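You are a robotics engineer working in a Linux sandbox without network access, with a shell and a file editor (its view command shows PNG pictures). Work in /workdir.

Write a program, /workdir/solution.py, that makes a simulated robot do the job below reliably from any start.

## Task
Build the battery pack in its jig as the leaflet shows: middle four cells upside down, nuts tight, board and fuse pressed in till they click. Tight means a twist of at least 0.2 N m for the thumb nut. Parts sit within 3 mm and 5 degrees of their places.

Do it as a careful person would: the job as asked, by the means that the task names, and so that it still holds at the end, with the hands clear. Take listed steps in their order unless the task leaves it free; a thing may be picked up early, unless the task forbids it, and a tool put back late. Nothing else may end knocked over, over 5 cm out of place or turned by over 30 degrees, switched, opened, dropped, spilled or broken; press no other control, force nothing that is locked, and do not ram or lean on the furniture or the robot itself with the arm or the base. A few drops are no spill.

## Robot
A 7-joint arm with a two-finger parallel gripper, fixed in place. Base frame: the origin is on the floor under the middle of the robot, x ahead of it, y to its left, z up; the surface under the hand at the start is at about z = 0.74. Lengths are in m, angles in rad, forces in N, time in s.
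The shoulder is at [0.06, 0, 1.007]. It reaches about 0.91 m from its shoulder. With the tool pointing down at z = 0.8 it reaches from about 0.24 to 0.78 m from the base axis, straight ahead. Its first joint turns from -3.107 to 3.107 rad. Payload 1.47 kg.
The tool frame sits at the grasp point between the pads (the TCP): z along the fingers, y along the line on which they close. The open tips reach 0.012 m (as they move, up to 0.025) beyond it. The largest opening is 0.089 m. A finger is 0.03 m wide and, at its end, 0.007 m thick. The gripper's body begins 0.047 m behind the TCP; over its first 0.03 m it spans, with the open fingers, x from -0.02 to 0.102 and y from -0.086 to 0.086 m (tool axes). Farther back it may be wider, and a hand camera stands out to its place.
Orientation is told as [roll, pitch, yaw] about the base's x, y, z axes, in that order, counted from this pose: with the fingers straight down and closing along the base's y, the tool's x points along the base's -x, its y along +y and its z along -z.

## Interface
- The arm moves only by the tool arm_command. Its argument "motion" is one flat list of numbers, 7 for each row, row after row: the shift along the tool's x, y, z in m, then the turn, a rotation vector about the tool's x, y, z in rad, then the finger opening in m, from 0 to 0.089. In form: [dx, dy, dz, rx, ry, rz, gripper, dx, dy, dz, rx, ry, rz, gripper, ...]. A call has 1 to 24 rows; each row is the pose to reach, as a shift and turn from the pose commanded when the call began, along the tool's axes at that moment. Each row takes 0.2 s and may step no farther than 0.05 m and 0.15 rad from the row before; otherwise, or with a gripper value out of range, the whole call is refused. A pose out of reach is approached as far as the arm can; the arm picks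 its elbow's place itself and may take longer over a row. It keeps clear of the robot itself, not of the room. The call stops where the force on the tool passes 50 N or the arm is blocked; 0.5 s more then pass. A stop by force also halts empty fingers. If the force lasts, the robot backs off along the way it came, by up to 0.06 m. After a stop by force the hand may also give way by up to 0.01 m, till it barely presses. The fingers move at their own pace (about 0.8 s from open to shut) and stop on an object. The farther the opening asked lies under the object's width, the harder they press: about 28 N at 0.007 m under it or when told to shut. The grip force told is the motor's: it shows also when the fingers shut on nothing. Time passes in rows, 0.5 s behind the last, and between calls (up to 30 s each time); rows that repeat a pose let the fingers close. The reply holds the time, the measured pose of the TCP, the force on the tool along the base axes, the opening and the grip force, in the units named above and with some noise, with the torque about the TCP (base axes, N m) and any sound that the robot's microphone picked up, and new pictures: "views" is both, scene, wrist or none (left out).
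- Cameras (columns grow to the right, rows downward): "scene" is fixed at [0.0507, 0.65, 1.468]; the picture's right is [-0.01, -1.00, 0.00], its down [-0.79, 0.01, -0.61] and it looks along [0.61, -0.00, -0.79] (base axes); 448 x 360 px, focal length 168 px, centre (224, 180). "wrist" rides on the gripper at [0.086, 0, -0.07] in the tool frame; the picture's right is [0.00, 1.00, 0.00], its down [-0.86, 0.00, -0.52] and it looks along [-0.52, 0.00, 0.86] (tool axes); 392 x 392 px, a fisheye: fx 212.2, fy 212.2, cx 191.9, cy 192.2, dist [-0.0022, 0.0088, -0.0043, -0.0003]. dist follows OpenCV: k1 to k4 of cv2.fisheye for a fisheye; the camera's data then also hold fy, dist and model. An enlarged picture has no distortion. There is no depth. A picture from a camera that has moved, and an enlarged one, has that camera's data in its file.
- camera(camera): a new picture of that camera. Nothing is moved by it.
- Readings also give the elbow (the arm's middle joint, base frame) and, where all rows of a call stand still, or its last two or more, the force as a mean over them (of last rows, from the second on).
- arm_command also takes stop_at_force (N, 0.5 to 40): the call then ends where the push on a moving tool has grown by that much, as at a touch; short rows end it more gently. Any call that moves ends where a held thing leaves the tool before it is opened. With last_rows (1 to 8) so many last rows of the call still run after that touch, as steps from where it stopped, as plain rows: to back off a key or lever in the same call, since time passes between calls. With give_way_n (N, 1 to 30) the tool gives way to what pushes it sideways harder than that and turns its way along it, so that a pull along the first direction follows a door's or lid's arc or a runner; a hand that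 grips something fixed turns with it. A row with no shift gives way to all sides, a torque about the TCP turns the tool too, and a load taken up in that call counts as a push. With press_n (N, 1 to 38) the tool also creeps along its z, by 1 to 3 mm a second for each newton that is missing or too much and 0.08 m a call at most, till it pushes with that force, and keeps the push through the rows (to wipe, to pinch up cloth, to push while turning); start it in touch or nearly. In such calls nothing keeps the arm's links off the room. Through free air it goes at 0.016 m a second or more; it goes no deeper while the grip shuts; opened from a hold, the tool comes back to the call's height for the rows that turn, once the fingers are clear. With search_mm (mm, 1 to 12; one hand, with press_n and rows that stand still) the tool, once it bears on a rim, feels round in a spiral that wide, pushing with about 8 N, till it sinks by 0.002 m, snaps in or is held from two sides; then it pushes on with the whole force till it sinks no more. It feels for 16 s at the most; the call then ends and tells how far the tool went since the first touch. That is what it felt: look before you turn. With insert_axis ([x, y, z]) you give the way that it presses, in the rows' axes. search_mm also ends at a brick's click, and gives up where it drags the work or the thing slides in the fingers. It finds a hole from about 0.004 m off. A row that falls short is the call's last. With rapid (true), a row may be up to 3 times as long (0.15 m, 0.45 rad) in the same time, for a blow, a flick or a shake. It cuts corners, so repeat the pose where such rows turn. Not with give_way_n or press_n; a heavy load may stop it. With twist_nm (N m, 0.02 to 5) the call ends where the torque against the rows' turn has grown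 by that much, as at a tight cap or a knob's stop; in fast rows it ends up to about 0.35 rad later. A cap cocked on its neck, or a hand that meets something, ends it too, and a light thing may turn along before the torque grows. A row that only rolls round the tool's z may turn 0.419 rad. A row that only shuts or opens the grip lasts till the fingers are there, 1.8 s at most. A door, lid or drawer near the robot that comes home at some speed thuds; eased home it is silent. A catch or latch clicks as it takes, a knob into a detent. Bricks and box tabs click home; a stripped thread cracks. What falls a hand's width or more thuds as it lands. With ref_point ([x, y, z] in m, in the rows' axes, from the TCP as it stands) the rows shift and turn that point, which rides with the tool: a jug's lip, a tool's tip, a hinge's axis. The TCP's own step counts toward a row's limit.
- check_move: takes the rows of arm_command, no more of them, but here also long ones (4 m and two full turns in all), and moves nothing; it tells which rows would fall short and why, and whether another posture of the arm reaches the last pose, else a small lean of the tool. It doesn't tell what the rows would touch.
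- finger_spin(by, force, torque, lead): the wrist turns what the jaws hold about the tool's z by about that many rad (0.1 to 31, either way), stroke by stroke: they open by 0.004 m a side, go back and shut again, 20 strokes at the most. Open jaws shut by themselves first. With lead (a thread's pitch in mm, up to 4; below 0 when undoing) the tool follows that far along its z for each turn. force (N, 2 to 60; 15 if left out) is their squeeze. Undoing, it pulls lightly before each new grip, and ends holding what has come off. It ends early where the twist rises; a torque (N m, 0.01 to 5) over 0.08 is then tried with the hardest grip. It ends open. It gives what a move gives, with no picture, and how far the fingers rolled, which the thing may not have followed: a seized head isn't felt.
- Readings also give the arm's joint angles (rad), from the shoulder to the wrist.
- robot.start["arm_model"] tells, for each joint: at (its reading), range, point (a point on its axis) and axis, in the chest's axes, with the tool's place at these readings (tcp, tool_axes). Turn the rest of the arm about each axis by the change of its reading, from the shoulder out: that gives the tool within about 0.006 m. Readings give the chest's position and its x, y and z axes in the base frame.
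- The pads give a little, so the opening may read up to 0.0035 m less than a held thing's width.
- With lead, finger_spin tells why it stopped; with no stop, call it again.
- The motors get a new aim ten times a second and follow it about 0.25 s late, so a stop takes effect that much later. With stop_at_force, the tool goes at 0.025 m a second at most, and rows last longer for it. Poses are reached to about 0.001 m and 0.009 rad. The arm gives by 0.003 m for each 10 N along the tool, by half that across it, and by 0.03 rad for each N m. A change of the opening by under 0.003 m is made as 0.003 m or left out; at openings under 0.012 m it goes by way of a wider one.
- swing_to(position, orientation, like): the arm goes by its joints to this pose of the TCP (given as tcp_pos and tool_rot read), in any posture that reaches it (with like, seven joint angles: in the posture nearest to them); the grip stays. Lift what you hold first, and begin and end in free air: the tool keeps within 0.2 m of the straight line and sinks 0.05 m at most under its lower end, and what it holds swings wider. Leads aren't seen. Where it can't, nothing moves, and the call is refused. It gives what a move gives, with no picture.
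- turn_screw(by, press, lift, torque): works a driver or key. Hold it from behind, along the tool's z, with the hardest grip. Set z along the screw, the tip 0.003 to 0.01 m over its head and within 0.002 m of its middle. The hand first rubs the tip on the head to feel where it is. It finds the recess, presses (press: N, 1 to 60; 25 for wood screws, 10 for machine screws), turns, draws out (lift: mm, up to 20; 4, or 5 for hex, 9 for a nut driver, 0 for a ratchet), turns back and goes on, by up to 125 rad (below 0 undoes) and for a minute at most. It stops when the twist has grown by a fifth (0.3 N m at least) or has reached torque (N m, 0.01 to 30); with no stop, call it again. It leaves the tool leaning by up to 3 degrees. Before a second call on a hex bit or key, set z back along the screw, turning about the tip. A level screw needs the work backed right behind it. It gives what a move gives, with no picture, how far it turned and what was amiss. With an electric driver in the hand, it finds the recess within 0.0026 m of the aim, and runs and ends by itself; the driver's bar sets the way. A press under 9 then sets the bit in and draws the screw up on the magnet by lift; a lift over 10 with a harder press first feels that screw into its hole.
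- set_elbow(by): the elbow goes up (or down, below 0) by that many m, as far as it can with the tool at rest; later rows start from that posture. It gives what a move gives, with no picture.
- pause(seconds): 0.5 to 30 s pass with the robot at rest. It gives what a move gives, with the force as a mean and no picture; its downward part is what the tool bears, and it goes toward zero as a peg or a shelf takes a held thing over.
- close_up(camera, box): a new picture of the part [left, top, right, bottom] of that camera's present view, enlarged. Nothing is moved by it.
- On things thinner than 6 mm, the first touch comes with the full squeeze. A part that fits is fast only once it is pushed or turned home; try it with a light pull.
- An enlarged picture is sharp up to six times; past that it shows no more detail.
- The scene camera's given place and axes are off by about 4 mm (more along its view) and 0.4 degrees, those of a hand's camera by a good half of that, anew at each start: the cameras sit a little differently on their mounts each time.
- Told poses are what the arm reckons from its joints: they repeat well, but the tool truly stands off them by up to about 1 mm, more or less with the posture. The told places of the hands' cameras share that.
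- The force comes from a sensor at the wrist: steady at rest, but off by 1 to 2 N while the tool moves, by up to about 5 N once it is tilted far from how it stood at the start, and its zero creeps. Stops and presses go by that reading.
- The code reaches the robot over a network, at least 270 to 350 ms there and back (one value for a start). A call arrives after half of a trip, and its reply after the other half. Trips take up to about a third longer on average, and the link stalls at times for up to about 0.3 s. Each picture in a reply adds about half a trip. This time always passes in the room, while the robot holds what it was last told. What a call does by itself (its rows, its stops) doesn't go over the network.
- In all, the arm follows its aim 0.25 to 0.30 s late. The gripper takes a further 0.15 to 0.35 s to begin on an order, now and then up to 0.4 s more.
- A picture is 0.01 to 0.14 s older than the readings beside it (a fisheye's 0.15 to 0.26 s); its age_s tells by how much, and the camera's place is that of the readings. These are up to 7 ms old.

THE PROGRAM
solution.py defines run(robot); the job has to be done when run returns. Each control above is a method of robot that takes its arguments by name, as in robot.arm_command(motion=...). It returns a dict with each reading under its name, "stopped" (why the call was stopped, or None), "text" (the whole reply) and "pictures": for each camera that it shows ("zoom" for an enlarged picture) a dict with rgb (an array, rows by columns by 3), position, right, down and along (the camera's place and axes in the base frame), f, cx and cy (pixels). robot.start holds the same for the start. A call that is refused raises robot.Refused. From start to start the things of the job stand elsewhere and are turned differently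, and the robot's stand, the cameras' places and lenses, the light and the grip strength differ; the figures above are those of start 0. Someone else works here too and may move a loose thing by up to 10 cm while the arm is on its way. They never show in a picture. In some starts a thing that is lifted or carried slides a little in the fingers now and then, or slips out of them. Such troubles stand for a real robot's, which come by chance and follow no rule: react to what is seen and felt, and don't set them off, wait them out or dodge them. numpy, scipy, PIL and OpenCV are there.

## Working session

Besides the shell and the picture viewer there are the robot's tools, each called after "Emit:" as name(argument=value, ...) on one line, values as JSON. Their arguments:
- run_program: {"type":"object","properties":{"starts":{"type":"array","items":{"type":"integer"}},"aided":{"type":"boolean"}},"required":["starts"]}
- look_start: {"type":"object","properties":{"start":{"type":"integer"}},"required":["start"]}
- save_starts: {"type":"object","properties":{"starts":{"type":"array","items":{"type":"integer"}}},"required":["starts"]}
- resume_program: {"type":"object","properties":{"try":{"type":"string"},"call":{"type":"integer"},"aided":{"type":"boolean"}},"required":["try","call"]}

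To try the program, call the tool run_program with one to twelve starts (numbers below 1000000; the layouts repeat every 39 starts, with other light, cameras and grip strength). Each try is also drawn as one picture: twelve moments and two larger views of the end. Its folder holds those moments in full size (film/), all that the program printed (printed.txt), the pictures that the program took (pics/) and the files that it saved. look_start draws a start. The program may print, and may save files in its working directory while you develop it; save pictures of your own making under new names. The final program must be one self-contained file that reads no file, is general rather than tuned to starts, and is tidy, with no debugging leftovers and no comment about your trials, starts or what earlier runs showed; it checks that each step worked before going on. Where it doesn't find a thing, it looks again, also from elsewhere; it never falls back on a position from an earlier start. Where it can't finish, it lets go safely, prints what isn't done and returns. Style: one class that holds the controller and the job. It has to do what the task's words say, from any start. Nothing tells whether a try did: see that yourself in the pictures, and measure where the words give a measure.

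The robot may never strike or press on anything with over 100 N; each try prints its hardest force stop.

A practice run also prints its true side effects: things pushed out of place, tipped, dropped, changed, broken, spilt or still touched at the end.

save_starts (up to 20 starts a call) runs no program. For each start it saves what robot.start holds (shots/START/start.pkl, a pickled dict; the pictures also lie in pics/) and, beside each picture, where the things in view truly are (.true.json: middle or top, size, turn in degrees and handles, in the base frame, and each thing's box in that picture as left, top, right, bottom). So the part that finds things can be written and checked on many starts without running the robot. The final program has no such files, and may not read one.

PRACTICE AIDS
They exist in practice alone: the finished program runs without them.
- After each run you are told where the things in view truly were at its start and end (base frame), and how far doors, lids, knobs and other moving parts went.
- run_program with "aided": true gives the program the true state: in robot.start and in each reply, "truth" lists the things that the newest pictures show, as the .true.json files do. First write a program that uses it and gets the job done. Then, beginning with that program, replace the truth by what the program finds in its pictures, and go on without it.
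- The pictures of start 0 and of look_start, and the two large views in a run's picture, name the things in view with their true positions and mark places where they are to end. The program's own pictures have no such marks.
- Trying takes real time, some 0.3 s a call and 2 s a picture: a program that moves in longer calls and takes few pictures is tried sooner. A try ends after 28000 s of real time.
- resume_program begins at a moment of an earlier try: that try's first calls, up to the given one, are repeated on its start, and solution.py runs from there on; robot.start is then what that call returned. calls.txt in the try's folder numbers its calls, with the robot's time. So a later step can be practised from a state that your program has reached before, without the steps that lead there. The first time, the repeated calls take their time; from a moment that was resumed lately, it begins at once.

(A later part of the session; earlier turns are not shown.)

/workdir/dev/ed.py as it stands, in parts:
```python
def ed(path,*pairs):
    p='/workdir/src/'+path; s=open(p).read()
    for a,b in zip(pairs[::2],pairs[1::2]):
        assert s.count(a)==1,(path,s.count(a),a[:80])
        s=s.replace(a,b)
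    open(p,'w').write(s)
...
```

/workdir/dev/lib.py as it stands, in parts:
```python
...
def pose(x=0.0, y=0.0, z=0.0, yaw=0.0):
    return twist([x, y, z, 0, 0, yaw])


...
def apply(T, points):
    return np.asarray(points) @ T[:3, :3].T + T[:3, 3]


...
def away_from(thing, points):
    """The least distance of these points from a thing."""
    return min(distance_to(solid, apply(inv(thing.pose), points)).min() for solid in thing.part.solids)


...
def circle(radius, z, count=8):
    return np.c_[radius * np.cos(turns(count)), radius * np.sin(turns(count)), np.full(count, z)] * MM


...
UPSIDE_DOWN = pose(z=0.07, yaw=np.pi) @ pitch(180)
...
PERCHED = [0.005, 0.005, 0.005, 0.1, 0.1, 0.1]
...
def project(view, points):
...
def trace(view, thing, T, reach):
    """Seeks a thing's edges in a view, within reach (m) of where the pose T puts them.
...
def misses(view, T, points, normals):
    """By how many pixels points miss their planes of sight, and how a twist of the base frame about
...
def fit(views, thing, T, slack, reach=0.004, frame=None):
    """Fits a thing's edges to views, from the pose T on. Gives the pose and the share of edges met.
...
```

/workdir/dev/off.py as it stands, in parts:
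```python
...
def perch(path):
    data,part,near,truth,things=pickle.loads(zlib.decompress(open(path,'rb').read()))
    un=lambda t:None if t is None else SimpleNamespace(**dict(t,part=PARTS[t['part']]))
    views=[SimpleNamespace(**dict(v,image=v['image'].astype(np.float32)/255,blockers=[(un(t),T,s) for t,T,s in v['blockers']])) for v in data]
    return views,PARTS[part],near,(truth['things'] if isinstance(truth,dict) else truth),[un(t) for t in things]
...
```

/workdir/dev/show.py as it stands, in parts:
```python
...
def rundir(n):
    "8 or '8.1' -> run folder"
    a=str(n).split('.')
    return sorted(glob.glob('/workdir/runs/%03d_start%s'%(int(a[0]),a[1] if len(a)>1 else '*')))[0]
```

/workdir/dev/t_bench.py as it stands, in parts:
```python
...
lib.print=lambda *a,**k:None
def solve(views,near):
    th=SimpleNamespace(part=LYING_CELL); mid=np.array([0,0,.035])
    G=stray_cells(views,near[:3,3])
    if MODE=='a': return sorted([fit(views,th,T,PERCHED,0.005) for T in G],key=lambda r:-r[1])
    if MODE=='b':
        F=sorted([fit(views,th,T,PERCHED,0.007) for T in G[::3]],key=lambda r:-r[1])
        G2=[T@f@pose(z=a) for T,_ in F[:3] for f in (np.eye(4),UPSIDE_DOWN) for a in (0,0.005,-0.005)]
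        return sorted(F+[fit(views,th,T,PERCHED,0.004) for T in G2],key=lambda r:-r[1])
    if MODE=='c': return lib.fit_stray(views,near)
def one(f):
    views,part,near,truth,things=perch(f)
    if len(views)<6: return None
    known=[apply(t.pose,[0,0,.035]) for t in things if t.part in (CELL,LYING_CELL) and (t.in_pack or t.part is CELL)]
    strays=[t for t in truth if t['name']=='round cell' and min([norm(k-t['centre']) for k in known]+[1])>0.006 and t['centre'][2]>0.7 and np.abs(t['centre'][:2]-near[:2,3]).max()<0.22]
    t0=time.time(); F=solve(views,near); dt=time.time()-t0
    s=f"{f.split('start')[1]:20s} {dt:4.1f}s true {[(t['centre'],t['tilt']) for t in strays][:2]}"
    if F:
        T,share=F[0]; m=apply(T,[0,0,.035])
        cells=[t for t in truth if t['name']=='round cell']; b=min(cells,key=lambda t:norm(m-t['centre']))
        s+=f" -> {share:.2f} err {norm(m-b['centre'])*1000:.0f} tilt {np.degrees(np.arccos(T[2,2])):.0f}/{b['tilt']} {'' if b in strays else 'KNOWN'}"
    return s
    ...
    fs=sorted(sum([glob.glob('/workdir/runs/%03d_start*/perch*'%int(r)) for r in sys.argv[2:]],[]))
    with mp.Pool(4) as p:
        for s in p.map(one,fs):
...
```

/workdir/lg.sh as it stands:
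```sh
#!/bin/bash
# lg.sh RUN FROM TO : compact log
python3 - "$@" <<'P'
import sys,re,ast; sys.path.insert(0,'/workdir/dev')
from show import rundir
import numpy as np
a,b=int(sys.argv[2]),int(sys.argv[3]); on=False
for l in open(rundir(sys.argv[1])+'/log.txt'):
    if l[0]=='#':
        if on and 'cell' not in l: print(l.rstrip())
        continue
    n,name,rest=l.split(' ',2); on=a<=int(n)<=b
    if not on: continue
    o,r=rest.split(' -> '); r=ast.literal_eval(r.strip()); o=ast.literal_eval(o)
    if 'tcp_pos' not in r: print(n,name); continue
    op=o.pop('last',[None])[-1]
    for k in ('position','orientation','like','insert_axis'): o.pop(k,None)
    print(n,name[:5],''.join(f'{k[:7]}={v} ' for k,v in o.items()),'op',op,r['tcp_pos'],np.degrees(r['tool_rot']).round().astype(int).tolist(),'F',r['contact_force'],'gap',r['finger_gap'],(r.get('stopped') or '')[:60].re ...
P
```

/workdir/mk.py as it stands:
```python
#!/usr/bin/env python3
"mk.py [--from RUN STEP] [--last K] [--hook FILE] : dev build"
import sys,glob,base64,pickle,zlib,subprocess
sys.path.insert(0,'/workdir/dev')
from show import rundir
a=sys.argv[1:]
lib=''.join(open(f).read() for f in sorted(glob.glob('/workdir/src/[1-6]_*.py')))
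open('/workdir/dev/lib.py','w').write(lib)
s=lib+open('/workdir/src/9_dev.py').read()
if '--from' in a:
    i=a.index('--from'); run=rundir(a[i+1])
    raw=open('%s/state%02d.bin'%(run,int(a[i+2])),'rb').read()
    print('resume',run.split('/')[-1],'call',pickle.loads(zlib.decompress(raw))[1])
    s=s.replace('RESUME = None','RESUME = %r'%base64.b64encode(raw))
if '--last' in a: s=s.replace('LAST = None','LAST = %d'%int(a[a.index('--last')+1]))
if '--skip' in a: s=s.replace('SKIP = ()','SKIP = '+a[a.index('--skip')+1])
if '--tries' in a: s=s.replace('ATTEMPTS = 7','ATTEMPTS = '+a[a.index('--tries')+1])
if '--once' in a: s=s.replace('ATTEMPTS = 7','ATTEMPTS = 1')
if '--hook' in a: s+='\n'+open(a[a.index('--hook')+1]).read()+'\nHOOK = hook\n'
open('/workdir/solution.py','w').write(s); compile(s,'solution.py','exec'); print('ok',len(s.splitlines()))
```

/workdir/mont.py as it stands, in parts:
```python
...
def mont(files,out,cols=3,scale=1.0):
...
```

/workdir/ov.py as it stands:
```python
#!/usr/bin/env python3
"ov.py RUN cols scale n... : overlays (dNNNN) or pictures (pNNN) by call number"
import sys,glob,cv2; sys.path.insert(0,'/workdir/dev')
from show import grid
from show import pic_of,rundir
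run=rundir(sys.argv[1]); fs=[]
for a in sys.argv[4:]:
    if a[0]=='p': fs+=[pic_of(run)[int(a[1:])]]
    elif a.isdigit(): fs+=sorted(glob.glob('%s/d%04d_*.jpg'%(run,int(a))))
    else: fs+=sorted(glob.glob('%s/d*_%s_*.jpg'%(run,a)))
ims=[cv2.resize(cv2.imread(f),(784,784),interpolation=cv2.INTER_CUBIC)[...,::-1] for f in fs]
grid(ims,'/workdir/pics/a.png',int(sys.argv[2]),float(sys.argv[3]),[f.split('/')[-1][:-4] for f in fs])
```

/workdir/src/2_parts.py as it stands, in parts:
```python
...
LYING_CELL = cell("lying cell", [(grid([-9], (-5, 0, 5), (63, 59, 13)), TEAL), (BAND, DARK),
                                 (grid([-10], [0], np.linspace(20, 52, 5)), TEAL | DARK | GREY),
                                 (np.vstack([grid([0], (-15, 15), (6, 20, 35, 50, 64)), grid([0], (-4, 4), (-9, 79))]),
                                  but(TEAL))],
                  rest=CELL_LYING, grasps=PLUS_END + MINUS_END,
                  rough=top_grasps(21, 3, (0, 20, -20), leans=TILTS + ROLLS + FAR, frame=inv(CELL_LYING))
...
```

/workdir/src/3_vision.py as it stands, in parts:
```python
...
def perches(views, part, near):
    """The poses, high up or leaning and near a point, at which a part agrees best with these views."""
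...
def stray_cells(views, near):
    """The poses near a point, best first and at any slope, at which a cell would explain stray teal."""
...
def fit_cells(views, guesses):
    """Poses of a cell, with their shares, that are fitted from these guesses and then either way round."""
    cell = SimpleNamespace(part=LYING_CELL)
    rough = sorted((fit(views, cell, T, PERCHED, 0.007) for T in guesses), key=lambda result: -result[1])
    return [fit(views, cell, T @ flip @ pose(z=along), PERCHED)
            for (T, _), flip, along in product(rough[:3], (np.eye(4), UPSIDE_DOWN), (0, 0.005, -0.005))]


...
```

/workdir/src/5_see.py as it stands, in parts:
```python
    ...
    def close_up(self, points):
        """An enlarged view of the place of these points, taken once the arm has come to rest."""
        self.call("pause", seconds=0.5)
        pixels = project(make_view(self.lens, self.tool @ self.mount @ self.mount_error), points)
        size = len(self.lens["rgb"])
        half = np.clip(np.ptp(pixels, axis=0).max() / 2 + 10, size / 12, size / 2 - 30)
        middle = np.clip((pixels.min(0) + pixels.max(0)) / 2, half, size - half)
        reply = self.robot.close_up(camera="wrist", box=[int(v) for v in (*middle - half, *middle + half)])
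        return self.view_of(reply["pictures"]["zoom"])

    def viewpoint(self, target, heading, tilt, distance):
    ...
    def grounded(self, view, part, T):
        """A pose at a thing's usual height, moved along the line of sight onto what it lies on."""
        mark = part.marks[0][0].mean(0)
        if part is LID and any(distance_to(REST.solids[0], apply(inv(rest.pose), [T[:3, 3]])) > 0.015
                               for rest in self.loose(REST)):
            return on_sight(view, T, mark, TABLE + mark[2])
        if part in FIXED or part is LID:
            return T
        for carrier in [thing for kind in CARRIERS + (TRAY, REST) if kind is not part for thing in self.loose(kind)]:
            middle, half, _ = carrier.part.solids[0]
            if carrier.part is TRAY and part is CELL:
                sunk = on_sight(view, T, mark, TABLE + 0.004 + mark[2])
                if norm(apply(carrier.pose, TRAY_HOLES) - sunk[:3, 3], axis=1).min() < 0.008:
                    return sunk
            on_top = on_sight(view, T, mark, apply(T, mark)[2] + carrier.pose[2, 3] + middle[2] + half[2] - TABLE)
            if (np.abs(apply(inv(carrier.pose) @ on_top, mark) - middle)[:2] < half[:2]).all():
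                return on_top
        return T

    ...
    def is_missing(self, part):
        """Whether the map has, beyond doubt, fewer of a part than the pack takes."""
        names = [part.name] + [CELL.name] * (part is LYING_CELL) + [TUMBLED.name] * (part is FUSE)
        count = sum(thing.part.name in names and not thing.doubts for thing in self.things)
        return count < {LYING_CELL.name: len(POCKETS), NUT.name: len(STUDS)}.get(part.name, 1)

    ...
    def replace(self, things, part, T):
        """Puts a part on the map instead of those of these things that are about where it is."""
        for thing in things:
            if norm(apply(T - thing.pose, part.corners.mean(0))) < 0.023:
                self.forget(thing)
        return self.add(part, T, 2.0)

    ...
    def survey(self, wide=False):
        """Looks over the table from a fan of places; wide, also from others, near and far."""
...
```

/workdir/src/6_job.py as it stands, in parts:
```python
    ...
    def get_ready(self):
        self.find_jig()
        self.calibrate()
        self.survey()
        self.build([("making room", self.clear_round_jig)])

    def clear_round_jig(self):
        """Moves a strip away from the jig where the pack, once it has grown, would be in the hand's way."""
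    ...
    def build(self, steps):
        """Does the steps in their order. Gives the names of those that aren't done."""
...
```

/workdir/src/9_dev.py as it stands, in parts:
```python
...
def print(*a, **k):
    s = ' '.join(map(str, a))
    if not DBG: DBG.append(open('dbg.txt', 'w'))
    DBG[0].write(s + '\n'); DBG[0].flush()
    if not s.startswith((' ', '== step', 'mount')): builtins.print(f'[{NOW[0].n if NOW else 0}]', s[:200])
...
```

```bash
cd /workdir/dev; cat > e.py <<'EOF'
from ed import *
ed('5_see.py','axis=1).min() < 0.008:','axis=1).min() < 0.009:')
ed('6_job.py','''        self.survey()
        self.build(''','''        self.survey()
        if self.is_missing(LYING_CELL):
            self.survey(wide=True)
        self.build(''')
EOF
python3 e.py; cd ..; ./build.sh lib; cd dev; python3 - <<'EOF'
s=open('t_bench.py').read()
a=s.index('def solve'); b=s.index('def one')
s=s[:a]+'''def solve(views,near):
    return sorted(fit_cells(views,stray_cells(views,near[:3,3])+perches(views,LYING_CELL,near[:3,3])),key=lambda r:-r[1])
'''+s[b:]
s=s.replace("    t0=time.time(); F=","    strays=[t for t in strays if t['centre'][2]>0.76]\n    t0=time.time(); F=").replace("mp.Pool(4)","mp.Pool(2)")
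s=s.replace("dt=time.time()-t0","dt=time.time()-t0; F=[(T,sh) for T,sh in F if all(t.doubts or away_from(t,apply(T,[[0,0,.035]]))>0 for t in things)]")
s=s.replace("    return s\nMODE","    return s if strays or (F and F[0][1]>0.5) else None\nMODE")
open('t_bench.py','w').write(s)
EOF
OMP_NUM_THREADS=1 python3 t_bench.py c 53 | sed 's/perch//;s/.bin *//;s/true //' | cut -c1-130
```

```text
2313 solution.py
0/03474.9s [([0.167, 0.522, 0.797], 180)] -> 0.61 err 1 tilt 179/180 
0/03594.7s [([0.167, 0.522, 0.797], 180)] -> 0.62 err 1 tilt 180/180 
0/03714.2s [] -> 0.73 err 1 tilt 179/180 KNOWN
0/04704.7s [([0.216, 0.545, 0.797], 180), ([0.167, 0.522, 0.797], 180)] -> 0.65 err 1 tilt 179/180 
0/04824.8s [([0.216, 0.545, 0.797], 180), ([0.167, 0.522, 0.797], 180)] -> 0.65 err 1 tilt 180/180 
0/04944.5s [([0.216, 0.545, 0.797], 180)] -> 0.62 err 1 tilt 179/180 
0/06194.7s [([0.216, 0.545, 0.797], 180)] -> 0.62 err 1 tilt 180/180 
0/06353.8s [([0.216, 0.545, 0.797], 180)]
0/07254.2s [] -> 0.58 err 59 tilt 177/90 KNOWN
0/07384.4s [([0.216, 0.545, 0.797], 180)] -> 0.61 err 1 tilt 179/180 
0/07504.5s [([0.216, 0.545, 0.797], 180)] -> 0.66 err 1 tilt 180/180 
0/08393.3s [([0.216, 0.545, 0.797], 180), ([0.118, 0.63, 0.779], 0)]
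0/08564.4s [([0.216, 0.545, 0.797], 180)]
0/10244.4s [([0.216, 0.545, 0.797], 180)] -> 0.72 err 60 tilt 180/90 KNOWN
11/01034.9s [([0.532, 0.037, 0.772], 90)] -> 0.75 err 1 tilt 89/90 
11/01624.8s [([0.532, 0.037, 0.772], 90)]
11/01804.8s [([0.532, 0.037, 0.772], 90)]
11/02634.9s [([0.532, 0.037, 0.772], 90)]
11/02944.9s [([0.532, 0.037, 0.772], 90)]
11/03704.8s [([0.532, 0.037, 0.772], 90)]
11/05434.3s [] -> 0.87 err 1 tilt 90/90 KNOWN
11/08824.5s [([0.582, -0.243, 0.801], 14)] -> 0.93 err 2 tilt 14/14 
11/08944.6s [([0.582, -0.243, 0.801], 14)] -> 0.94 err 1 tilt 15/14 
14/02275.0s [([0.184, 0.582, 0.782], 51)] -> 0.84 err 1 tilt 50/51 
14/03584.9s [([0.188, 0.595, 0.772], 90)] -> 0.76 err 1 tilt 90/90 
14/09204.3s [([0.153, 0.66, 0.772], 90)]
14/10064.4s [([0.378, 0.382, 0.789], 0)] -> 0.96 err 1 tilt 0/0 
14/10204.3s [([0.378, 0.382, 0.789], 0)] -> 0.43 err 6 tilt 7/0 
18/00603.7s [([0.35, 0.324, 0.773], 90)]
18/04685.1s [] -> 0.82 err 1 tilt 90/90 KNOWN
18/06145.2s [([0.172, 0.609, 0.772], 90)] -> 0.78 err 1 tilt 90/90 
24/01075.1s [([0.143, 0.611, 0.797], 0)]
24/02464.8s [([0.376, 0.396, 0.8], 30), ([0.143, 0.611, 0.797], 0)] -> 0.90 err 1 tilt 31/30 
24/02584.4s [([0.376, 0.396, 0.8], 30)] -> 0.94 err 1 tilt 31/30 
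27/02754.9s [([0.171, 0.648, 0.797], 0)] -> 0.84 err 1 tilt 0/0 
27/02884.7s [] -> 0.77 err 1 tilt 1/0 KNOWN
3/01414.8s [([0.234, 0.535, 0.797], 0)] -> 0.92 err 2 tilt 3/0 KNOWN
3/01634.9s [([0.234, 0.535, 0.797], 0)] -> 0.96 err 2 tilt 2/0 KNOWN
3/01855.1s [([0.234, 0.535, 0.797], 0)] -> 0.93 err 2 tilt 2/0 KNOWN
3/02564.7s [] -> 0.94 err 2 tilt 4/0 KNOWN
3/02695.3s [] -> 0.95 err 1 tilt 1/0 KNOWN
7/00775.3s [] -> 0.80 err 1 tilt 90/90 KNOWN
7/02065.2s [] -> 0.77 err 2 tilt 90/90 KNOWN
7/02845.3s [([0.156, 0.527, 0.797], 0)] -> 0.83 err 1 tilt 90/90 KNOWN
7/03375.5s [([0.156, 0.527, 0.797], 0)] -> 0.75 err 2 tilt 90/90 KNOWN
7/03615.4s [([0.156, 0.527, 0.797], 0)] -> 0.90 err 2 tilt 90/90 KNOWN
7/04295.5s [([0.156, 0.527, 0.797], 0)] -> 0.66 err 1 tilt 90/90 KNOWN
7/04555.4s [([0.156, 0.527, 0.797], 0)] -> 0.78 err 2 tilt 91/90 KNOWN
7/04815.2s [([0.156, 0.527, 0.797], 0)] -> 0.91 err 1 tilt 90/90 KNOWN
7/05345.1s [([0.12, 0.551, 0.798], 158), ([0.156, 0.527, 0.797], 0)] -> 0.93 err 2 tilt 90/90 KNOWN
7/05525.0s [([0.156, 0.527, 0.797], 0)] -> 0.33 err 6 tilt 166/0 KNOWN
7/05765.1s [([0.12, 0.551, 0.798], 158), ([0.156, 0.527, 0.797], 0)] -> 0.90 err 1 tilt 90/90 KNOWN
7/06025.1s [([0.12, 0.551, 0.798], 158), ([0.156, 0.527, 0.797], 0)] -> 0.91 err 2 tilt 90/90 KNOWN
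7/06285.3s [([0.12, 0.551, 0.798], 158), ([0.156, 0.527, 0.797], 0)] -> 0.88 err 1 tilt 90/90 KNOWN
7/06535.0s [([0.12, 0.551, 0.798], 158), ([0.156, 0.527, 0.797], 0)] -> 0.91 err 1 tilt 90/90 KNOWN
```

```bash
cd /workdir; ./mk.py --last 12 --hook dev/h12.py
```

```text
ok 2364
```

Emit:
run_program(starts=[3,7,14,18,24,27], aided=true)

```text
start 3: the program ran to its end; ended at 468 s after 191 calls; force stops 0; side effects: none; picture: runs/054_start3/film.png
truly, at the start (base frame, m): round cell middle [0.16, 0.615, 0.779], turned -133.0 degrees; round cell middle [0.179, 0.577, 0.779], turned -86.0 degrees; round cell middle [0.199, 0.54, 0.779], turned -39.0 degrees; round cell middle [0.218, 0.502, 0.779], turned -132.0 degrees; round cell middle [0.198, 0.634, 0.779], turned -85.0 degrees; round cell middle [0.217, 0.596, 0.779], turned -38.0 degrees; round cell middle [0.236, 0.559, 0.779], turned -131.0 degrees; round cell middle [0.255, 0.522, 0.779], turned -84.0 degrees; round cell middle [0.235, 0.653, 0.779], turned -37.0 degrees; round cell middle [0.254, 0.616, 0.779], turned -130.0 degrees; round cell middle [0.273, 0.578, 0.779], turned -83.0 degrees; round cell middle [0.362, 0.525, 0.775], turned 51.0 degrees; upper cell holder middle [0.577, 0.045, 0.747], turned -58.0 degrees; long copper strip middle [0.317, 0.363, 0.75], turned -52.0 degrees; short copper strip middle [0.638, 0.287, 0.75], turned -106.0 degrees; clamp lid middle [0.618, 0.171, 0.76], turned -53.0 degrees
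truly, at the end (base frame, m): round cell middle [0.16, 0.615, 0.779], turned -133.0 degrees; round cell middle [0.179, 0.577, 0.779], turned -86.0 degrees; round cell middle [0.199, 0.54, 0.779], turned -39.0 degrees; round cell middle [0.218, 0.502, 0.779], turned -132.0 degrees; round cell middle [0.198, 0.634, 0.779], turned -85.0 degrees; round cell middle [0.217, 0.596, 0.779], turned -38.0 degrees; round cell middle [0.236, 0.559, 0.779], turned -131.0 degrees; round cell middle [0.255, 0.522, 0.779], turned -84.0 degrees; round cell middle [0.235, 0.653, 0.779], turned -37.0 degrees; round cell middle [0.254, 0.616, 0.779], turned -130.0 degrees; round cell middle [0.273, 0.578, 0.779], turned -83.0 degrees; round cell middle [0.436, 0.865, 0.751], turned 70.0 degrees; upper cell holder middle [0.577, 0.045, 0.747], turned -58.0 degrees; long copper strip middle [0.317, 0.363, 0.75], turned -52.0 degrees; short copper strip middle [0.638, 0.287, 0.75], turned -106.0 degrees; clamp lid middle [0.618, 0.171, 0.76], turned -53.0 degrees
[56] cell 1: the cell isn't where it was
[88] cell 1: there is no room to take the lying cell
[111] cell 1: the cell isn't where it was
[115] cell 1: the cell isn't where it was
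[119] cell 1: the cell isn't where it was
[147] cell 1: the cell isn't where it was
[191] == end call 191 t 467.5 cpu 137

start 7: the program ran to its end; ended at 1144 s after 596 calls; force stops 0; side effects: none; picture: runs/054_start7/film.png
truly, at the start (base frame, m): round cell middle [0.061, 0.583, 0.779], turned -121.0 degrees; round cell middle [0.087, 0.551, 0.779], turned -74.0 degrees; round cell middle [0.114, 0.518, 0.779], turned -27.0 degrees; round cell middle [0.141, 0.486, 0.779], turned -120.0 degrees; round cell middle [0.093, 0.61, 0.779], turned -73.0 degrees; round cell middle [0.12, 0.577, 0.779], turned -26.0 degrees; round cell middle [0.146, 0.545, 0.779], turned -119.0 degrees; round cell middle [0.173, 0.513, 0.779], turned -72.0 degrees; round cell middle [0.263, 0.645, 0.775], turned 132.0 degrees; round cell middle [0.288, 0.582, 0.775], turned 99.0 degrees; round cell middle [0.179, 0.572, 0.779], turned -71.0 degrees; round cell middle [0.205, 0.539, 0.779], turned -24.0 degrees; upper cell holder middle [0.561, -0.024, 0.747], turned -55.0 degrees; long copper strip middle [0.264, 0.358, 0.75], turned -94.0 degrees; short copper strip middle [0.416, 0.468, 0.75], turned 135.0 degrees; clamp lid middle [0.519, 0.209, 0.76], turned -40.0 degrees
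truly, at the end (base frame, m): round cell middle [0.061, 0.583, 0.779], turned -121.0 degrees; round cell middle [0.088, 0.551, 0.779], turned -74.0 degrees; round cell middle [0.114, 0.518, 0.779], turned -27.0 degrees; round cell middle [0.361, 0.435, 0.789], turned -71.0 degrees; round cell middle [0.343, 0.417, 0.789], turned 78.0 degrees; round cell middle [0.12, 0.577, 0.779], turned -26.0 degrees; round cell middle [0.146, 0.545, 0.779], turned -119.0 degrees; round cell middle [0.325, 0.435, 0.789], turned 79.0 degrees; round cell middle [0.308, 0.452, 0.789], turned -169.0 degrees; round cell middle [0.326, 0.47, 0.789], turned -89.0 degrees; round cell middle [0.087, 0.401, 0.751], turned 166.0 degrees; round cell middle [0.343, 0.452, 0.789], turned 64.0 degrees; upper cell holder middle [0.561, -0.024, 0.747], turned -55.0 degrees; long copper strip middle [0.264, 0.358, 0.75], turned -94.0 degrees; short copper strip middle [0.419, 0.469, 0.75], turned 134.0 degrees; clamp lid middle [0.519, 0.209, 0.76], turned -40.0 degrees
[63] cell 1: the fingers didn't get down to the lying cell
[542] cell 7: the lying cell doesn't look like one from near by
[554] cell 7: the lying cell isn't where it was
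[561] cell 7: the lying cell doesn't look like one from near by
[573] cell 7: the lying cell isn't where it was
[580] cell 7: the lying cell doesn't look like one from near by
[592] cell 7: the lying cell isn't where it was
[595] == end call 595 t 1143.4 cpu 102

start 14: the program ran to its end; ended at 3029 s after 1465 calls; force stops 0; side effects: none; picture: runs/054_start14/film.png
truly, at the start (base frame, m): round cell middle [0.065, 0.616, 0.779], turned -113.0 degrees; round cell middle [0.095, 0.588, 0.779], turned -66.0 degrees; round cell middle [0.126, 0.559, 0.779], turned -19.0 degrees; round cell middle [0.157, 0.53, 0.779], turned -112.0 degrees; round cell middle [0.093, 0.647, 0.779], turned -65.0 degrees; round cell middle [0.124, 0.618, 0.779], turned -18.0 degrees; round cell middle [0.155, 0.59, 0.779], turned -111.0 degrees; round cell middle [0.185, 0.561, 0.779], turned -64.0 degrees; round cell middle [0.233, 0.676, 0.775], turned -139.0 degrees; round cell middle [0.153, 0.649, 0.779], turned -110.0 degrees; round cell middle [0.183, 0.62, 0.779], turned -63.0 degrees; round cell middle [0.293, 0.566, 0.775], turned 49.0 degrees; upper cell holder middle [0.455, 0.05, 0.747], turned -45.0 degrees; long copper strip middle [0.261, 0.379, 0.75], turned -139.0 degrees; short copper strip middle [0.364, 0.29, 0.75], turned -62.0 degrees; clamp lid middle [0.564, 0.151, 0.76], turned -37.0 degrees
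truly, at the end (base frame, m): round cell middle [0.414, 0.382, 0.789], turned 176.0 degrees; round cell middle [0.396, 0.4, 0.789], turned -78.0 degrees; round cell middle [0.379, 0.417, 0.789], turned -19.0 degrees; round cell middle [0.325, 0.435, 0.789], turned -73.0 degrees; round cell middle [0.378, 0.382, 0.789], turned -45.0 degrees; round cell middle [0.361, 0.4, 0.789], turned -79.0 degrees; round cell middle [0.343, 0.417, 0.789], turned 169.0 degrees; round cell middle [0.343, 0.453, 0.789], turned 61.0 degrees; round cell middle [0.308, 0.453, 0.789], turned -52.0 degrees; round cell middle [0.361, 0.435, 0.789], turned -163.0 degrees; round cell middle [0.325, 0.47, 0.789], turned -17.0 degrees; upper cell holder middle [0.455, 0.05, 0.747], turned -45.0 degrees; long copper strip middle [0.261, 0.379, 0.75], turned -139.0 degrees; short copper strip middle [0.364, 0.29, 0.75], turned -62.0 degrees; clamp lid middle [0.564, 0.151, 0.76], turned -37.0 degrees; thumb nut middle [0.025, 0.489, 0.747], turned -65.0 degrees
[614] cell 8: the fingers didn't get down to the lying cell
[631] cell 8: the lying cell isn't where it was
[1010] cell 12: no cell is to be seen
[1076] cell 12: no cell is to be seen
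[1148] cell 12: no cell is to be seen
[1214] cell 12: no cell is to be seen
[1286] cell 12: no cell is to be seen
[1358] cell 12: no cell is to be seen
[1424] cell 12: no cell is to be seen
[1462] == end call 1462 t 3028.3 cpu 520

start 18: the program ran to its end; ended at 1332 s after 781 calls; force stops 0; side effects: none; picture: runs/054_start18/film.png
truly, at the start (base frame, m): round cell middle [0.073, 0.565, 0.779], turned -115.0 degrees; round cell middle [0.103, 0.535, 0.779], turned -68.0 degrees; round cell middle [0.133, 0.506, 0.779], turned -21.0 degrees; round cell middle [0.163, 0.476, 0.779], turned -114.0 degrees; round cell middle [0.103, 0.595, 0.779], turned -67.0 degrees; round cell middle [0.132, 0.565, 0.779], turned -20.0 degrees; round cell middle [0.162, 0.536, 0.779], turned -113.0 degrees; round cell middle [0.192, 0.506, 0.779], turned -66.0 degrees; round cell middle [0.259, 0.804, 0.775], turned -71.0 degrees; round cell middle [0.162, 0.595, 0.779], turned -112.0 degrees; round cell middle [0.192, 0.566, 0.779], turned -65.0 degrees; round cell middle [0.222, 0.536, 0.779], turned -18.0 degrees; upper cell holder middle [0.358, 0.159, 0.747], turned 141.0 degrees; long copper strip middle [0.21, 0.356, 0.75], turned 25.0 degrees; short copper strip middle [0.572, 0.319, 0.75], turned -57.0 degrees; clamp lid middle [0.408, 0.243, 0.76], turned -43.0 degrees
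truly, at the end (base frame, m): round cell middle [0.073, 0.565, 0.779], turned -115.0 degrees; round cell middle [0.103, 0.535, 0.779], turned -68.0 degrees; round cell middle [0.133, 0.506, 0.779], turned -21.0 degrees; round cell middle [0.325, 0.435, 0.789], turned -4.0 degrees; round cell middle [0.103, 0.595, 0.779], turned -67.0 degrees; round cell middle [0.132, 0.565, 0.779], turned -20.0 degrees; round cell middle [0.662, 0.041, 0.751], turned 60.0 degrees; round cell middle [0.343, 0.454, 0.789], turned 109.0 degrees; round cell middle [0.326, 0.471, 0.789], turned 71.0 degrees; round cell middle [0.162, 0.595, 0.779], turned -112.0 degrees; round cell middle [0.361, 0.436, 0.789], turned -80.0 degrees; round cell middle [0.308, 0.453, 0.789], turned -37.0 degrees; upper cell holder middle [0.358, 0.159, 0.747], turned 141.0 degrees; long copper strip middle [0.212, 0.351, 0.75], turned 23.0 degrees; short copper strip middle [0.572, 0.319, 0.75], turned -57.0 degrees; clamp lid middle [0.408, 0.243, 0.76], turned -43.0 degrees
[125] cell 2: the cell isn't where it was
[241] cell 4: the cell isn't where it was
[245] cell 4: the cell isn't where it was
[249] cell 4: the cell isn't where it was
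[327] cell 5: the cell isn't where it was
[333] cell 5: the cell doesn't look like one from near by
[400] cell 5: the cell doesn't look like one from near by
[526] cell 5: the lying cell doesn't go in
[653] cell 5: the lying cell doesn't go in
[763] cell 5: the lying cell doesn't go in
[780] == end call 780 t 1331.5 cpu 114

start 24: the program ran to its end; ended at 1615 s after 868 calls; force stops 0; side effects: none; picture: runs/054_start24/film.png
truly, at the start (base frame, m): round cell middle [0.11, 0.615, 0.779], turned -124.0 degrees; round cell middle [0.135, 0.581, 0.779], turned -77.0 degrees; round cell middle [0.16, 0.547, 0.779], turned -30.0 degrees; round cell middle [0.185, 0.514, 0.779], turned -123.0 degrees; round cell middle [0.144, 0.64, 0.779], turned -76.0 degrees; round cell middle [0.169, 0.606, 0.779], turned -29.0 degrees; round cell middle [0.194, 0.572, 0.779], turned -122.0 degrees; round cell middle [0.219, 0.539, 0.779], turned -75.0 degrees; round cell middle [0.178, 0.665, 0.779], turned -28.0 degrees; round cell middle [0.203, 0.631, 0.779], turned -121.0 degrees; round cell middle [0.228, 0.597, 0.779], turned -74.0 degrees; round cell middle [0.228, 0.421, 0.775], turned -68.0 degrees; upper cell holder middle [0.486, 0.06, 0.747], turned 129.0 degrees; long copper strip middle [0.296, 0.273, 0.75], turned -55.0 degrees; short copper strip middle [0.35, 0.163, 0.75], turned 109.0 degrees; clamp lid middle [0.557, 0.17, 0.76], turned -45.0 degrees
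truly, at the end (base frame, m): round cell middle [0.431, 0.329, 0.789], turned -33.0 degrees; round cell middle [0.431, 0.365, 0.789], turned 125.0 degrees; round cell middle [0.378, 0.382, 0.789], turned 146.0 degrees; round cell middle [0.378, 0.418, 0.789], turned 28.0 degrees; round cell middle [0.449, 0.347, 0.789], turned 122.0 degrees; round cell middle [0.396, 0.364, 0.789], turned -116.0 degrees; round cell middle [0.396, 0.4, 0.789], turned -94.0 degrees; round cell middle [0.343, 0.418, 0.789], turned -55.0 degrees; round cell middle [0.414, 0.347, 0.789], turned -79.0 degrees; round cell middle [0.414, 0.382, 0.789], turned 72.0 degrees; round cell middle [0.361, 0.4, 0.789], turned -90.0 degrees; round cell middle [0.361, 0.435, 0.789], turned -19.0 degrees; upper cell holder middle [0.486, 0.06, 0.747], turned 129.0 degrees; long copper strip middle [0.295, 0.272, 0.75], turned -54.0 degrees; short copper strip middle [0.349, 0.161, 0.75], turned 110.0 degrees; clamp lid middle [0.557, 0.17, 0.76], turned -45.0 degrees
[120] cell 2: the cell isn't where it was
[124] cell 2: the cell isn't where it was
[128] cell 2: the cell isn't where it was
[132] cell 2: the cell isn't where it was
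[136] cell 2: the cell isn't where it was
[860] == end call 860 t 1614.5 cpu 120

start 27: the program ran to its end; ended at 1412 s after 720 calls; force stops 0; side effects: none; picture: runs/054_start27/film.png
truly, at the start (base frame, m): round cell middle [0.104, 0.627, 0.779], turned -119.0 degrees; round cell middle [0.132, 0.595, 0.779], turned -72.0 degrees; round cell middle [0.159, 0.563, 0.779], turned -25.0 degrees; round cell middle [0.186, 0.531, 0.779], turned -118.0 degrees; round cell middle [0.136, 0.654, 0.779], turned -71.0 degrees; round cell middle [0.164, 0.623, 0.779], turned -24.0 degrees; round cell middle [0.191, 0.591, 0.779], turned -117.0 degrees; round cell middle [0.218, 0.559, 0.779], turned -70.0 degrees; round cell middle [0.168, 0.682, 0.779], turned -23.0 degrees; round cell middle [0.196, 0.65, 0.779], turned -116.0 degrees; round cell middle [0.223, 0.618, 0.779], turned -69.0 degrees; round cell middle [0.25, 0.586, 0.779], turned -22.0 degrees; upper cell holder middle [0.482, 0.116, 0.747], turned -46.0 degrees; long copper strip middle [0.333, 0.333, 0.75], turned 157.0 degrees; short copper strip middle [0.404, 0.56, 0.75], turned 177.0 degrees; clamp lid middle [0.545, 0.208, 0.76], turned -38.0 degrees
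truly, at the end (base frame, m): round cell middle [0.104, 0.627, 0.779], turned -119.0 degrees; round cell middle [0.132, 0.595, 0.779], turned -72.0 degrees; round cell middle [0.378, 0.453, 0.789], turned 169.0 degrees; round cell middle [0.378, 0.488, 0.789], turned 27.0 degrees; round cell middle [0.136, 0.654, 0.779], turned -71.0 degrees; round cell middle [0.414, 0.453, 0.789], turned -26.0 degrees; round cell middle [0.396, 0.471, 0.789], turned -161.0 degrees; round cell middle [0.342, 0.488, 0.789], turned -153.0 degrees; round cell middle [0.168, 0.682, 0.779], turned -23.0 degrees; round cell middle [0.222, 0.576, 0.797], turned -43.0 degrees; round cell middle [0.36, 0.47, 0.789], turned 23.0 degrees; round cell middle [0.36, 0.506, 0.789], turned -60.0 degrees; upper cell holder middle [0.482, 0.116, 0.747], turned -46.0 degrees; long copper strip middle [0.333, 0.333, 0.75], turned 157.0 degrees; short copper strip middle [0.221, 0.379, 0.75], turned -180.0 degrees; clamp lid middle [0.545, 0.208, 0.76], turned -38.0 degrees
[337] cell 5: the lying cell isn't where it was
[349] cell 5: the lying cell isn't where it was
[354] cell 5: the lying cell isn't where it was
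[575] cell 7: the lying cell doesn't look like one from near by
[636] cell 8: the lying cell isn't where it was
[648] cell 8: the lying cell isn't where it was
[660] cell 8: the lying cell isn't where it was
[672] cell 8: the lying cell isn't where it was
[684] cell 8: the lying cell isn't where it was
[696] cell 8: the lying cell isn't where it was
[708] cell 8: the lying cell isn't where it was
[717] == end call 717 t 1411.3 cpu 139
```

```bash
cd /workdir; ./lg.sh 54.24 112 128 | cut -c1-110; echo ----; ./lg.sh 54.27 636 660 | grep -v "^[0-9]* swing" | cut -c1-110; grep -A6 "DROP 6[0-3]" runs/054_start27/dbg.txt | cut -c1-120
```

```text
112 arm_c rows=3  op 0.089 [0.2766, 0.5584, 0.939] [0, 15, -150] F [0.5, 0.6, -0.1] gap 0.0883  
113 camera
114 swing  op None [0.2284, 0.5314, 0.9323] [0, 0, 30] F [0.1, 0.4, -0.3] gap 0.0888  
115 camera
116 swing  op None [0.2949, 0.5132, 0.9318] [0, 0, 120] F [0.1, 0.4, -0.3] gap 0.0888  
117 camera
118 swing  op None [0.2622, 0.5713, 0.8864] [0, 0, 150] F [0.3, 0.4, -0.2] gap 0.0888  
119 arm_c rows=1  op 0.089 [0.2623, 0.5712, 0.884] [0, 0, 150] F [0.0, 0.3, 0.1] gap 0.0888  
120 camera
121 arm_c rows=1  op 0.089 [0.2623, 0.5713, 0.8843] [0, 0, 150] F [0.1, 0.3, 0.0] gap 0.0888  
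122 camera
123 arm_c rows=4  op 0.089 [0.1991, 0.5084, 0.9041] [0, 0, 150] F [0.1, 0.6, -0.1] gap 0.0888  
124 camera
125 arm_c rows=1  op 0.089 [0.1994, 0.5086, 0.9043] [0, 0, 150] F [0.1, 0.6, -0.2] gap 0.0888  
126 camera
127 arm_c rows=3  op 0.089 [0.2706, 0.557, 0.9052] [0, 0, 150] F [0.2, 0.6, -0.4] gap 0.0888  
128 camera
----
636 camera
637 arm_c rows=2  op 0.05 [0.1737, 0.5505, 0.8992] [0, 60, -93] F [-1.4, -1.1, 1.6] gap 0.0496  
638 arm_c rows=1  op 0.089 [0.1737, 0.5508, 0.8994] [0, 60, -93] F [-1.7, -1.0, 1.8] gap 0.089  
639 camera
641 camera
643 camera
645 camera
647 arm_c rows=2  op 0.089 [0.2129, 0.5805, 0.8492] [0, 0, 150] F [-0.7, -0.1, 1.3] gap 0.089  
648 camera
649 arm_c rows=2  op 0.089 [0.2125, 0.5802, 0.8868] [0, 0, 150] F [-0.4, 0.1, 0.1] gap 0.089  
650 arm_c rows=1  op 0.089 [0.2124, 0.5802, 0.8868] [0, 0, 150] F [-0.4, 0.1, 0.5] gap 0.089  
651 camera
653 camera
655 camera
657 camera
659 arm_c rows=2  op 0.089 [0.2104, 0.5803, 0.849] [0, 0, 150] F [-1.0, 0.7, 0.4] gap 0.089  
660 camera
 DROP 60 pocket 1 0.089
 cell 1: the cell slipped out of the fingers
   insert lying cell drop 0.0 probe 0 0 short 0.0002
== step 2 cell 2 call 116 t 212.9 cpu 17
 DROP 129 side 2 0.087
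 cell 2: the cell slipped out of the fingers
  [154] hold lying cell share 0.52 change [ 0.   0.2 -0. ] [ 0.  -0.  -0.1] at [0.6598 0.0199 0.8104] | vs round cell [-
```

```bash
cd /workdir; sed -n '/^111 /,/^129 /p' runs/054_start24/log.txt | grep "^#\|camera" | cut -c1-70; echo ---; sed -n '/^630 /,/^661 /p' runs/054_start27/log.txt | grep "^#\|camera" | cut -c1-70; tail -22 runs/054_start27/dbg.txt | cut -c1-140; ./ov.py 54.27 3 0.45 p636 p641 p648
```

```text
111 camera {'camera': 'wrist'} -> {'taken': ''}
# new cell 1.00 [0.27  0.555 0.761] -0
113 camera {'camera': 'wrist'} -> {'taken': ''}
115 camera {'camera': 'wrist'} -> {'taken': ''}
117 camera {'camera': 'wrist'} -> {'taken': ''}
# gone cell 1.00 [0.186 0.516 0.744] -0
# gone cell 1.00 [0.27  0.555 0.761] -0
# new cell 1.00 [0.185 0.593 0.761] -0
# new cell 1.00 [0.2   0.508 0.761] -0
# new cell 1.00 [0.207 0.562 0.761] -0
# new cell 1.00 [0.216 0.615 0.761] -0
# new cell 1.00 [0.239 0.585 0.761] -0
# new cell 1.00 [0.262 0.571 0.74 ] -0
120 camera {'camera': 'wrist'} -> {'taken': ''}
# gone cell 1.00 [0.239 0.585 0.761] -0
# gone cell 1.00 [0.262 0.571 0.74 ] -0
# new cell 1.00 [0.261 0.559 0.744] -0
122 camera {'camera': 'wrist'} -> {'taken': ''}
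124 camera {'camera': 'wrist'} -> {'taken': ''}
# gone cell 1.00 [0.2   0.508 0.761] -0
# gone cell 1.00 [0.207 0.562 0.761] -0
# gone cell 1.00 [0.261 0.559 0.744] -0
# new cell 1.00 [0.186 0.515 0.744] -0
# new cell 1.00 [0.271 0.556 0.761] -0
126 camera {'camera': 'wrist'} -> {'taken': ''}
128 camera {'camera': 'wrist'} -> {'taken': ''}
# gone cell 1.00 [0.271 0.556 0.761] -0
# new cell 1.00 [0.261 0.56  0.744] -0
---
632 close_up {'camera': 'wrist', 'box': [140, 93, 240, 192]} -> {'3.55
636 camera {'camera': 'wrist'} -> {'taken': ''}
# gone lying cell 0.76 [0.174 0.556 0.772] 88
639 camera {'camera': 'wrist'} -> {'taken': ''}
641 camera {'camera': 'wrist'} -> {'taken': ''}
643 camera {'camera': 'wrist'} -> {'taken': ''}
# new lying cell 0.76 [0.228 0.538 0.772] 103
645 camera {'camera': 'wrist'} -> {'taken': ''}
648 camera {'camera': 'wrist'} -> {'taken': ''}
# gone lying cell 1.00 [0.182 0.598 0.772] -30
651 camera {'camera': 'wrist'} -> {'taken': ''}
653 camera {'camera': 'wrist'} -> {'taken': ''}
655 camera {'camera': 'wrist'} -> {'taken': ''}
657 camera {'camera': 'wrist'} -> {'taken': ''}
# new lying cell 0.93 [0.18  0.598 0.772] -30
660 camera {'camera': 'wrist'} -> {'taken': ''}
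# gone lying cell 0.93 [0.18  0.598 0.772] -30
 DROP 548 tray 7 0.107
  [549] arm_command [0.2392, 0.572, 0.9227] F [1.4, -0.3, 1.2] gap 0.0269 {'heard': 'thud'}
 cell 7: the lying cell slipped out of the fingers
   stray 0.22 [0.2211 0.5764 0.785 ] [-0.17  0.    0.98]
   stray 0.27 [0.2211 0.5764 0.78  ] [0. 0. 1.]
   perched 564 lying cell 0.58 [0.346 0.511 0.77 ] [-0.76  0.27 -0.59]
  [575] measure lying cell share 0.31 change [ 0.  -0.1 -0. ] [-0.  -0.   3.8] at [0.1756 0.5854 0.7715]
cell 7: the lying cell doesn't look like one from near by
   stray 0.26 [0.2192 0.5757 0.785 ] [-0.17  0.    0.98]
   stray 0.28 [0.2192 0.5757 0.78  ] [0. 0. 1.]
   perched 590 lying cell 0.65 [0.163 0.6   0.752] [0.13 0.99 0.04]
   insert lying cell drop 0.0 probe 0 0 short -0.0
== step 8 cell 8 call 632 t 1235.3 cpu 111
cell 8: the lying cell isn't where it was
cell 8: the lying cell isn't where it was
cell 8: the lying cell isn't where it was
cell 8: the lying cell isn't where it was
cell 8: the lying cell isn't where it was
cell 8: the lying cell isn't where it was
cell 8: the lying cell isn't where it was
== end call 717 t 1411.3 cpu 139
   cells 4
```

View /workdir/pics/a.png

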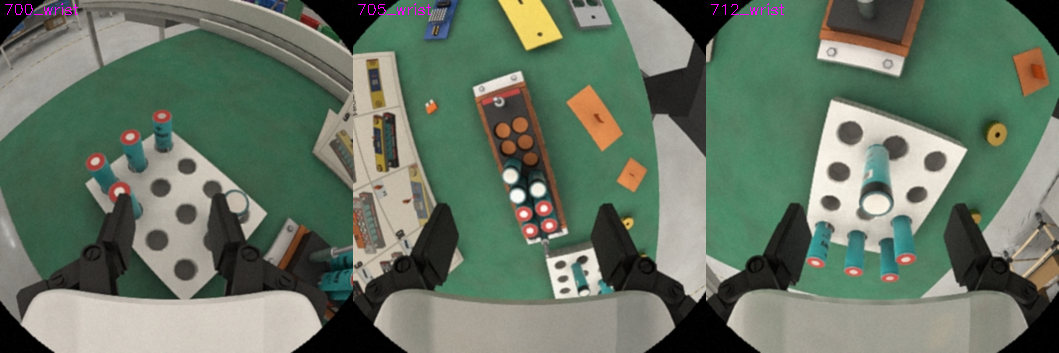

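```bash
cd /workdir/dev; cat > t.py <<'EOF'
from off import *
import lib
views,part,near,truth,things=perch(rundir('54.27')+'/perch0564.bin')
T0=pose(0.222,0.576,0.762)@UPSIDE_DOWN
th=SimpleNamespace(part=part)
T,s=fit(views,th,T0,PERCHED); print(s,apply(T,[0,0,.035]),T[:3,2])
ims=[]
for v in views:
    l,n,f=trace(v,th,T,0.0005); ok=f&(np.abs(misses(v,T,l,n)[0])<0.8) if len(l) else f
    print(len(l),ok.sum(),[(t.part.name,t.pose[:3,3].round(3)) for t,_,_ in v.blockers if t and t.part is LYING_CELL and not t.in_pack])
    u=project(v,apply(T,[0,0,.035])).astype(int); im=cv2.resize((v.image*255).astype(np.uint8),None,fx=4,fy=4,interpolation=cv2.INTER_CUBIC)
    for p,o in zip(project(v,apply(T,l)),ok): cv2.circle(im,(int(p[0]*4+2),int(p[1]*4+2)),2,(255,0,255) if o else (255,255,0),-1)
    im=np.pad(im,((400,400),(400,400),(0,0))); ims.append(im[400+4*(u[1]-40):400+4*(u[1]+40),400+4*(u[0]-40):400+4*(u[0]+40)])
mont(ims,'/workdir/pics/a.png',3,1)
EOF
python3 t.py; for s in 3 7 14 18; do echo "-- $s"; grep -v "insert\|^  \[\|slipped" ../runs/054_start$s/dbg.txt | tac | awk '/DROP/{n++} {print} n==1{exit}' | tac | uniq | head -9 | cut -c1-110; done
```

```text
0.5576036866359447 [0.221 0.576 0.798] [-0.006  0.016 -1.   ]
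72 31 []
72 47 []
72 43 []
72 43 []
73 37 []
73 40 []
-- 3
 DROP 44 tray 1 0.11
cell 1: the cell isn't where it was
   stray 0.06 [0.2915 0.5867 0.8   ] [ 0.71 -0.49  0.5 ]
   perched 70 lying cell 0.36 [0.284 0.561 0.748] [-0.58  0.78 -0.24]
   stray 0.23 [0.4026 0.7726 0.825 ] [-0.66 -0.56  0.5 ]
   perched 82 lying cell 0.25 [0.231 0.614 0.813] [ 0.93 -0.35 -0.14]
cell 1: there is no room to take the lying cell
   stray 0.07 [0.2915 0.5667 0.8   ] [ 0.47 -0.17  0.87]
   perched 103 lying cell 0.36 [0.274 0.573 0.757] [-0.49  0.83  0.25]
-- 7
 DROP 527 side 7 0.113
cell 7: the lying cell doesn't look like one from near by
cell 7: the lying cell isn't where it was
cell 7: the lying cell doesn't look like one from near by
cell 7: the lying cell isn't where it was
cell 7: the lying cell doesn't look like one from near by
cell 7: the lying cell isn't where it was
== end call 595 t 1143.4 cpu 102
   cells 6
-- 14
 DROP 878 side 11 0.12
   stray 0.1 [0.3627 0.227  0.76  ] [-0.5  -0.87  0.  ]
   stray 0.06 [0.3677 0.232  0.76  ] [0.5  0.87 0.  ]
   perched 898 lying cell 0.85 [0.368 0.231 0.751] [-0.54 -0.84 -0.01]
   perched 905 lying cell 0.48 [0.361 0.421 0.808] [-0.81  0.5  -0.32]
   stray 0.12 [0.3695 0.2217 0.76  ] [0.64 0.77 0.  ]
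   perched 922 lying cell 0.77 [0.367 0.231 0.751] [-0.55 -0.84 -0.  ]
   stray 0.1 [0.316 0.483 0.805] [-0.3   0.17  0.94]
   perched 935 lying cell 0.0 [0.326 0.462 0.738] [ 0.41 -0.86 -0.32]
-- 18
 DROP 374 pocket 5 0.094
   stray 0.28 [0.3601 0.4451 0.795 ] [-0.22  0.61  0.77]
   stray 0.23 [0.3601 0.4401 0.79  ] [-0.09  0.49  0.87]
   perched 390 lying cell 0.5 [0.361 0.436 0.79 ] [-0.02 -0.02 -1.  ]
cell 5: the cell doesn't look like one from near by
   perched 408 lying cell 0.44 [0.156 0.504 0.752] [-0.98 -0.14  0.15]
cell 5: the lying cell doesn't go in
   stray 0.09 [0.1606 0.5325 0.825 ] [0.77 0.   0.64]
   perched 554 lying cell 0.92 [0.302 0.472 0.746] [-0.67  0.73  0.09]
```

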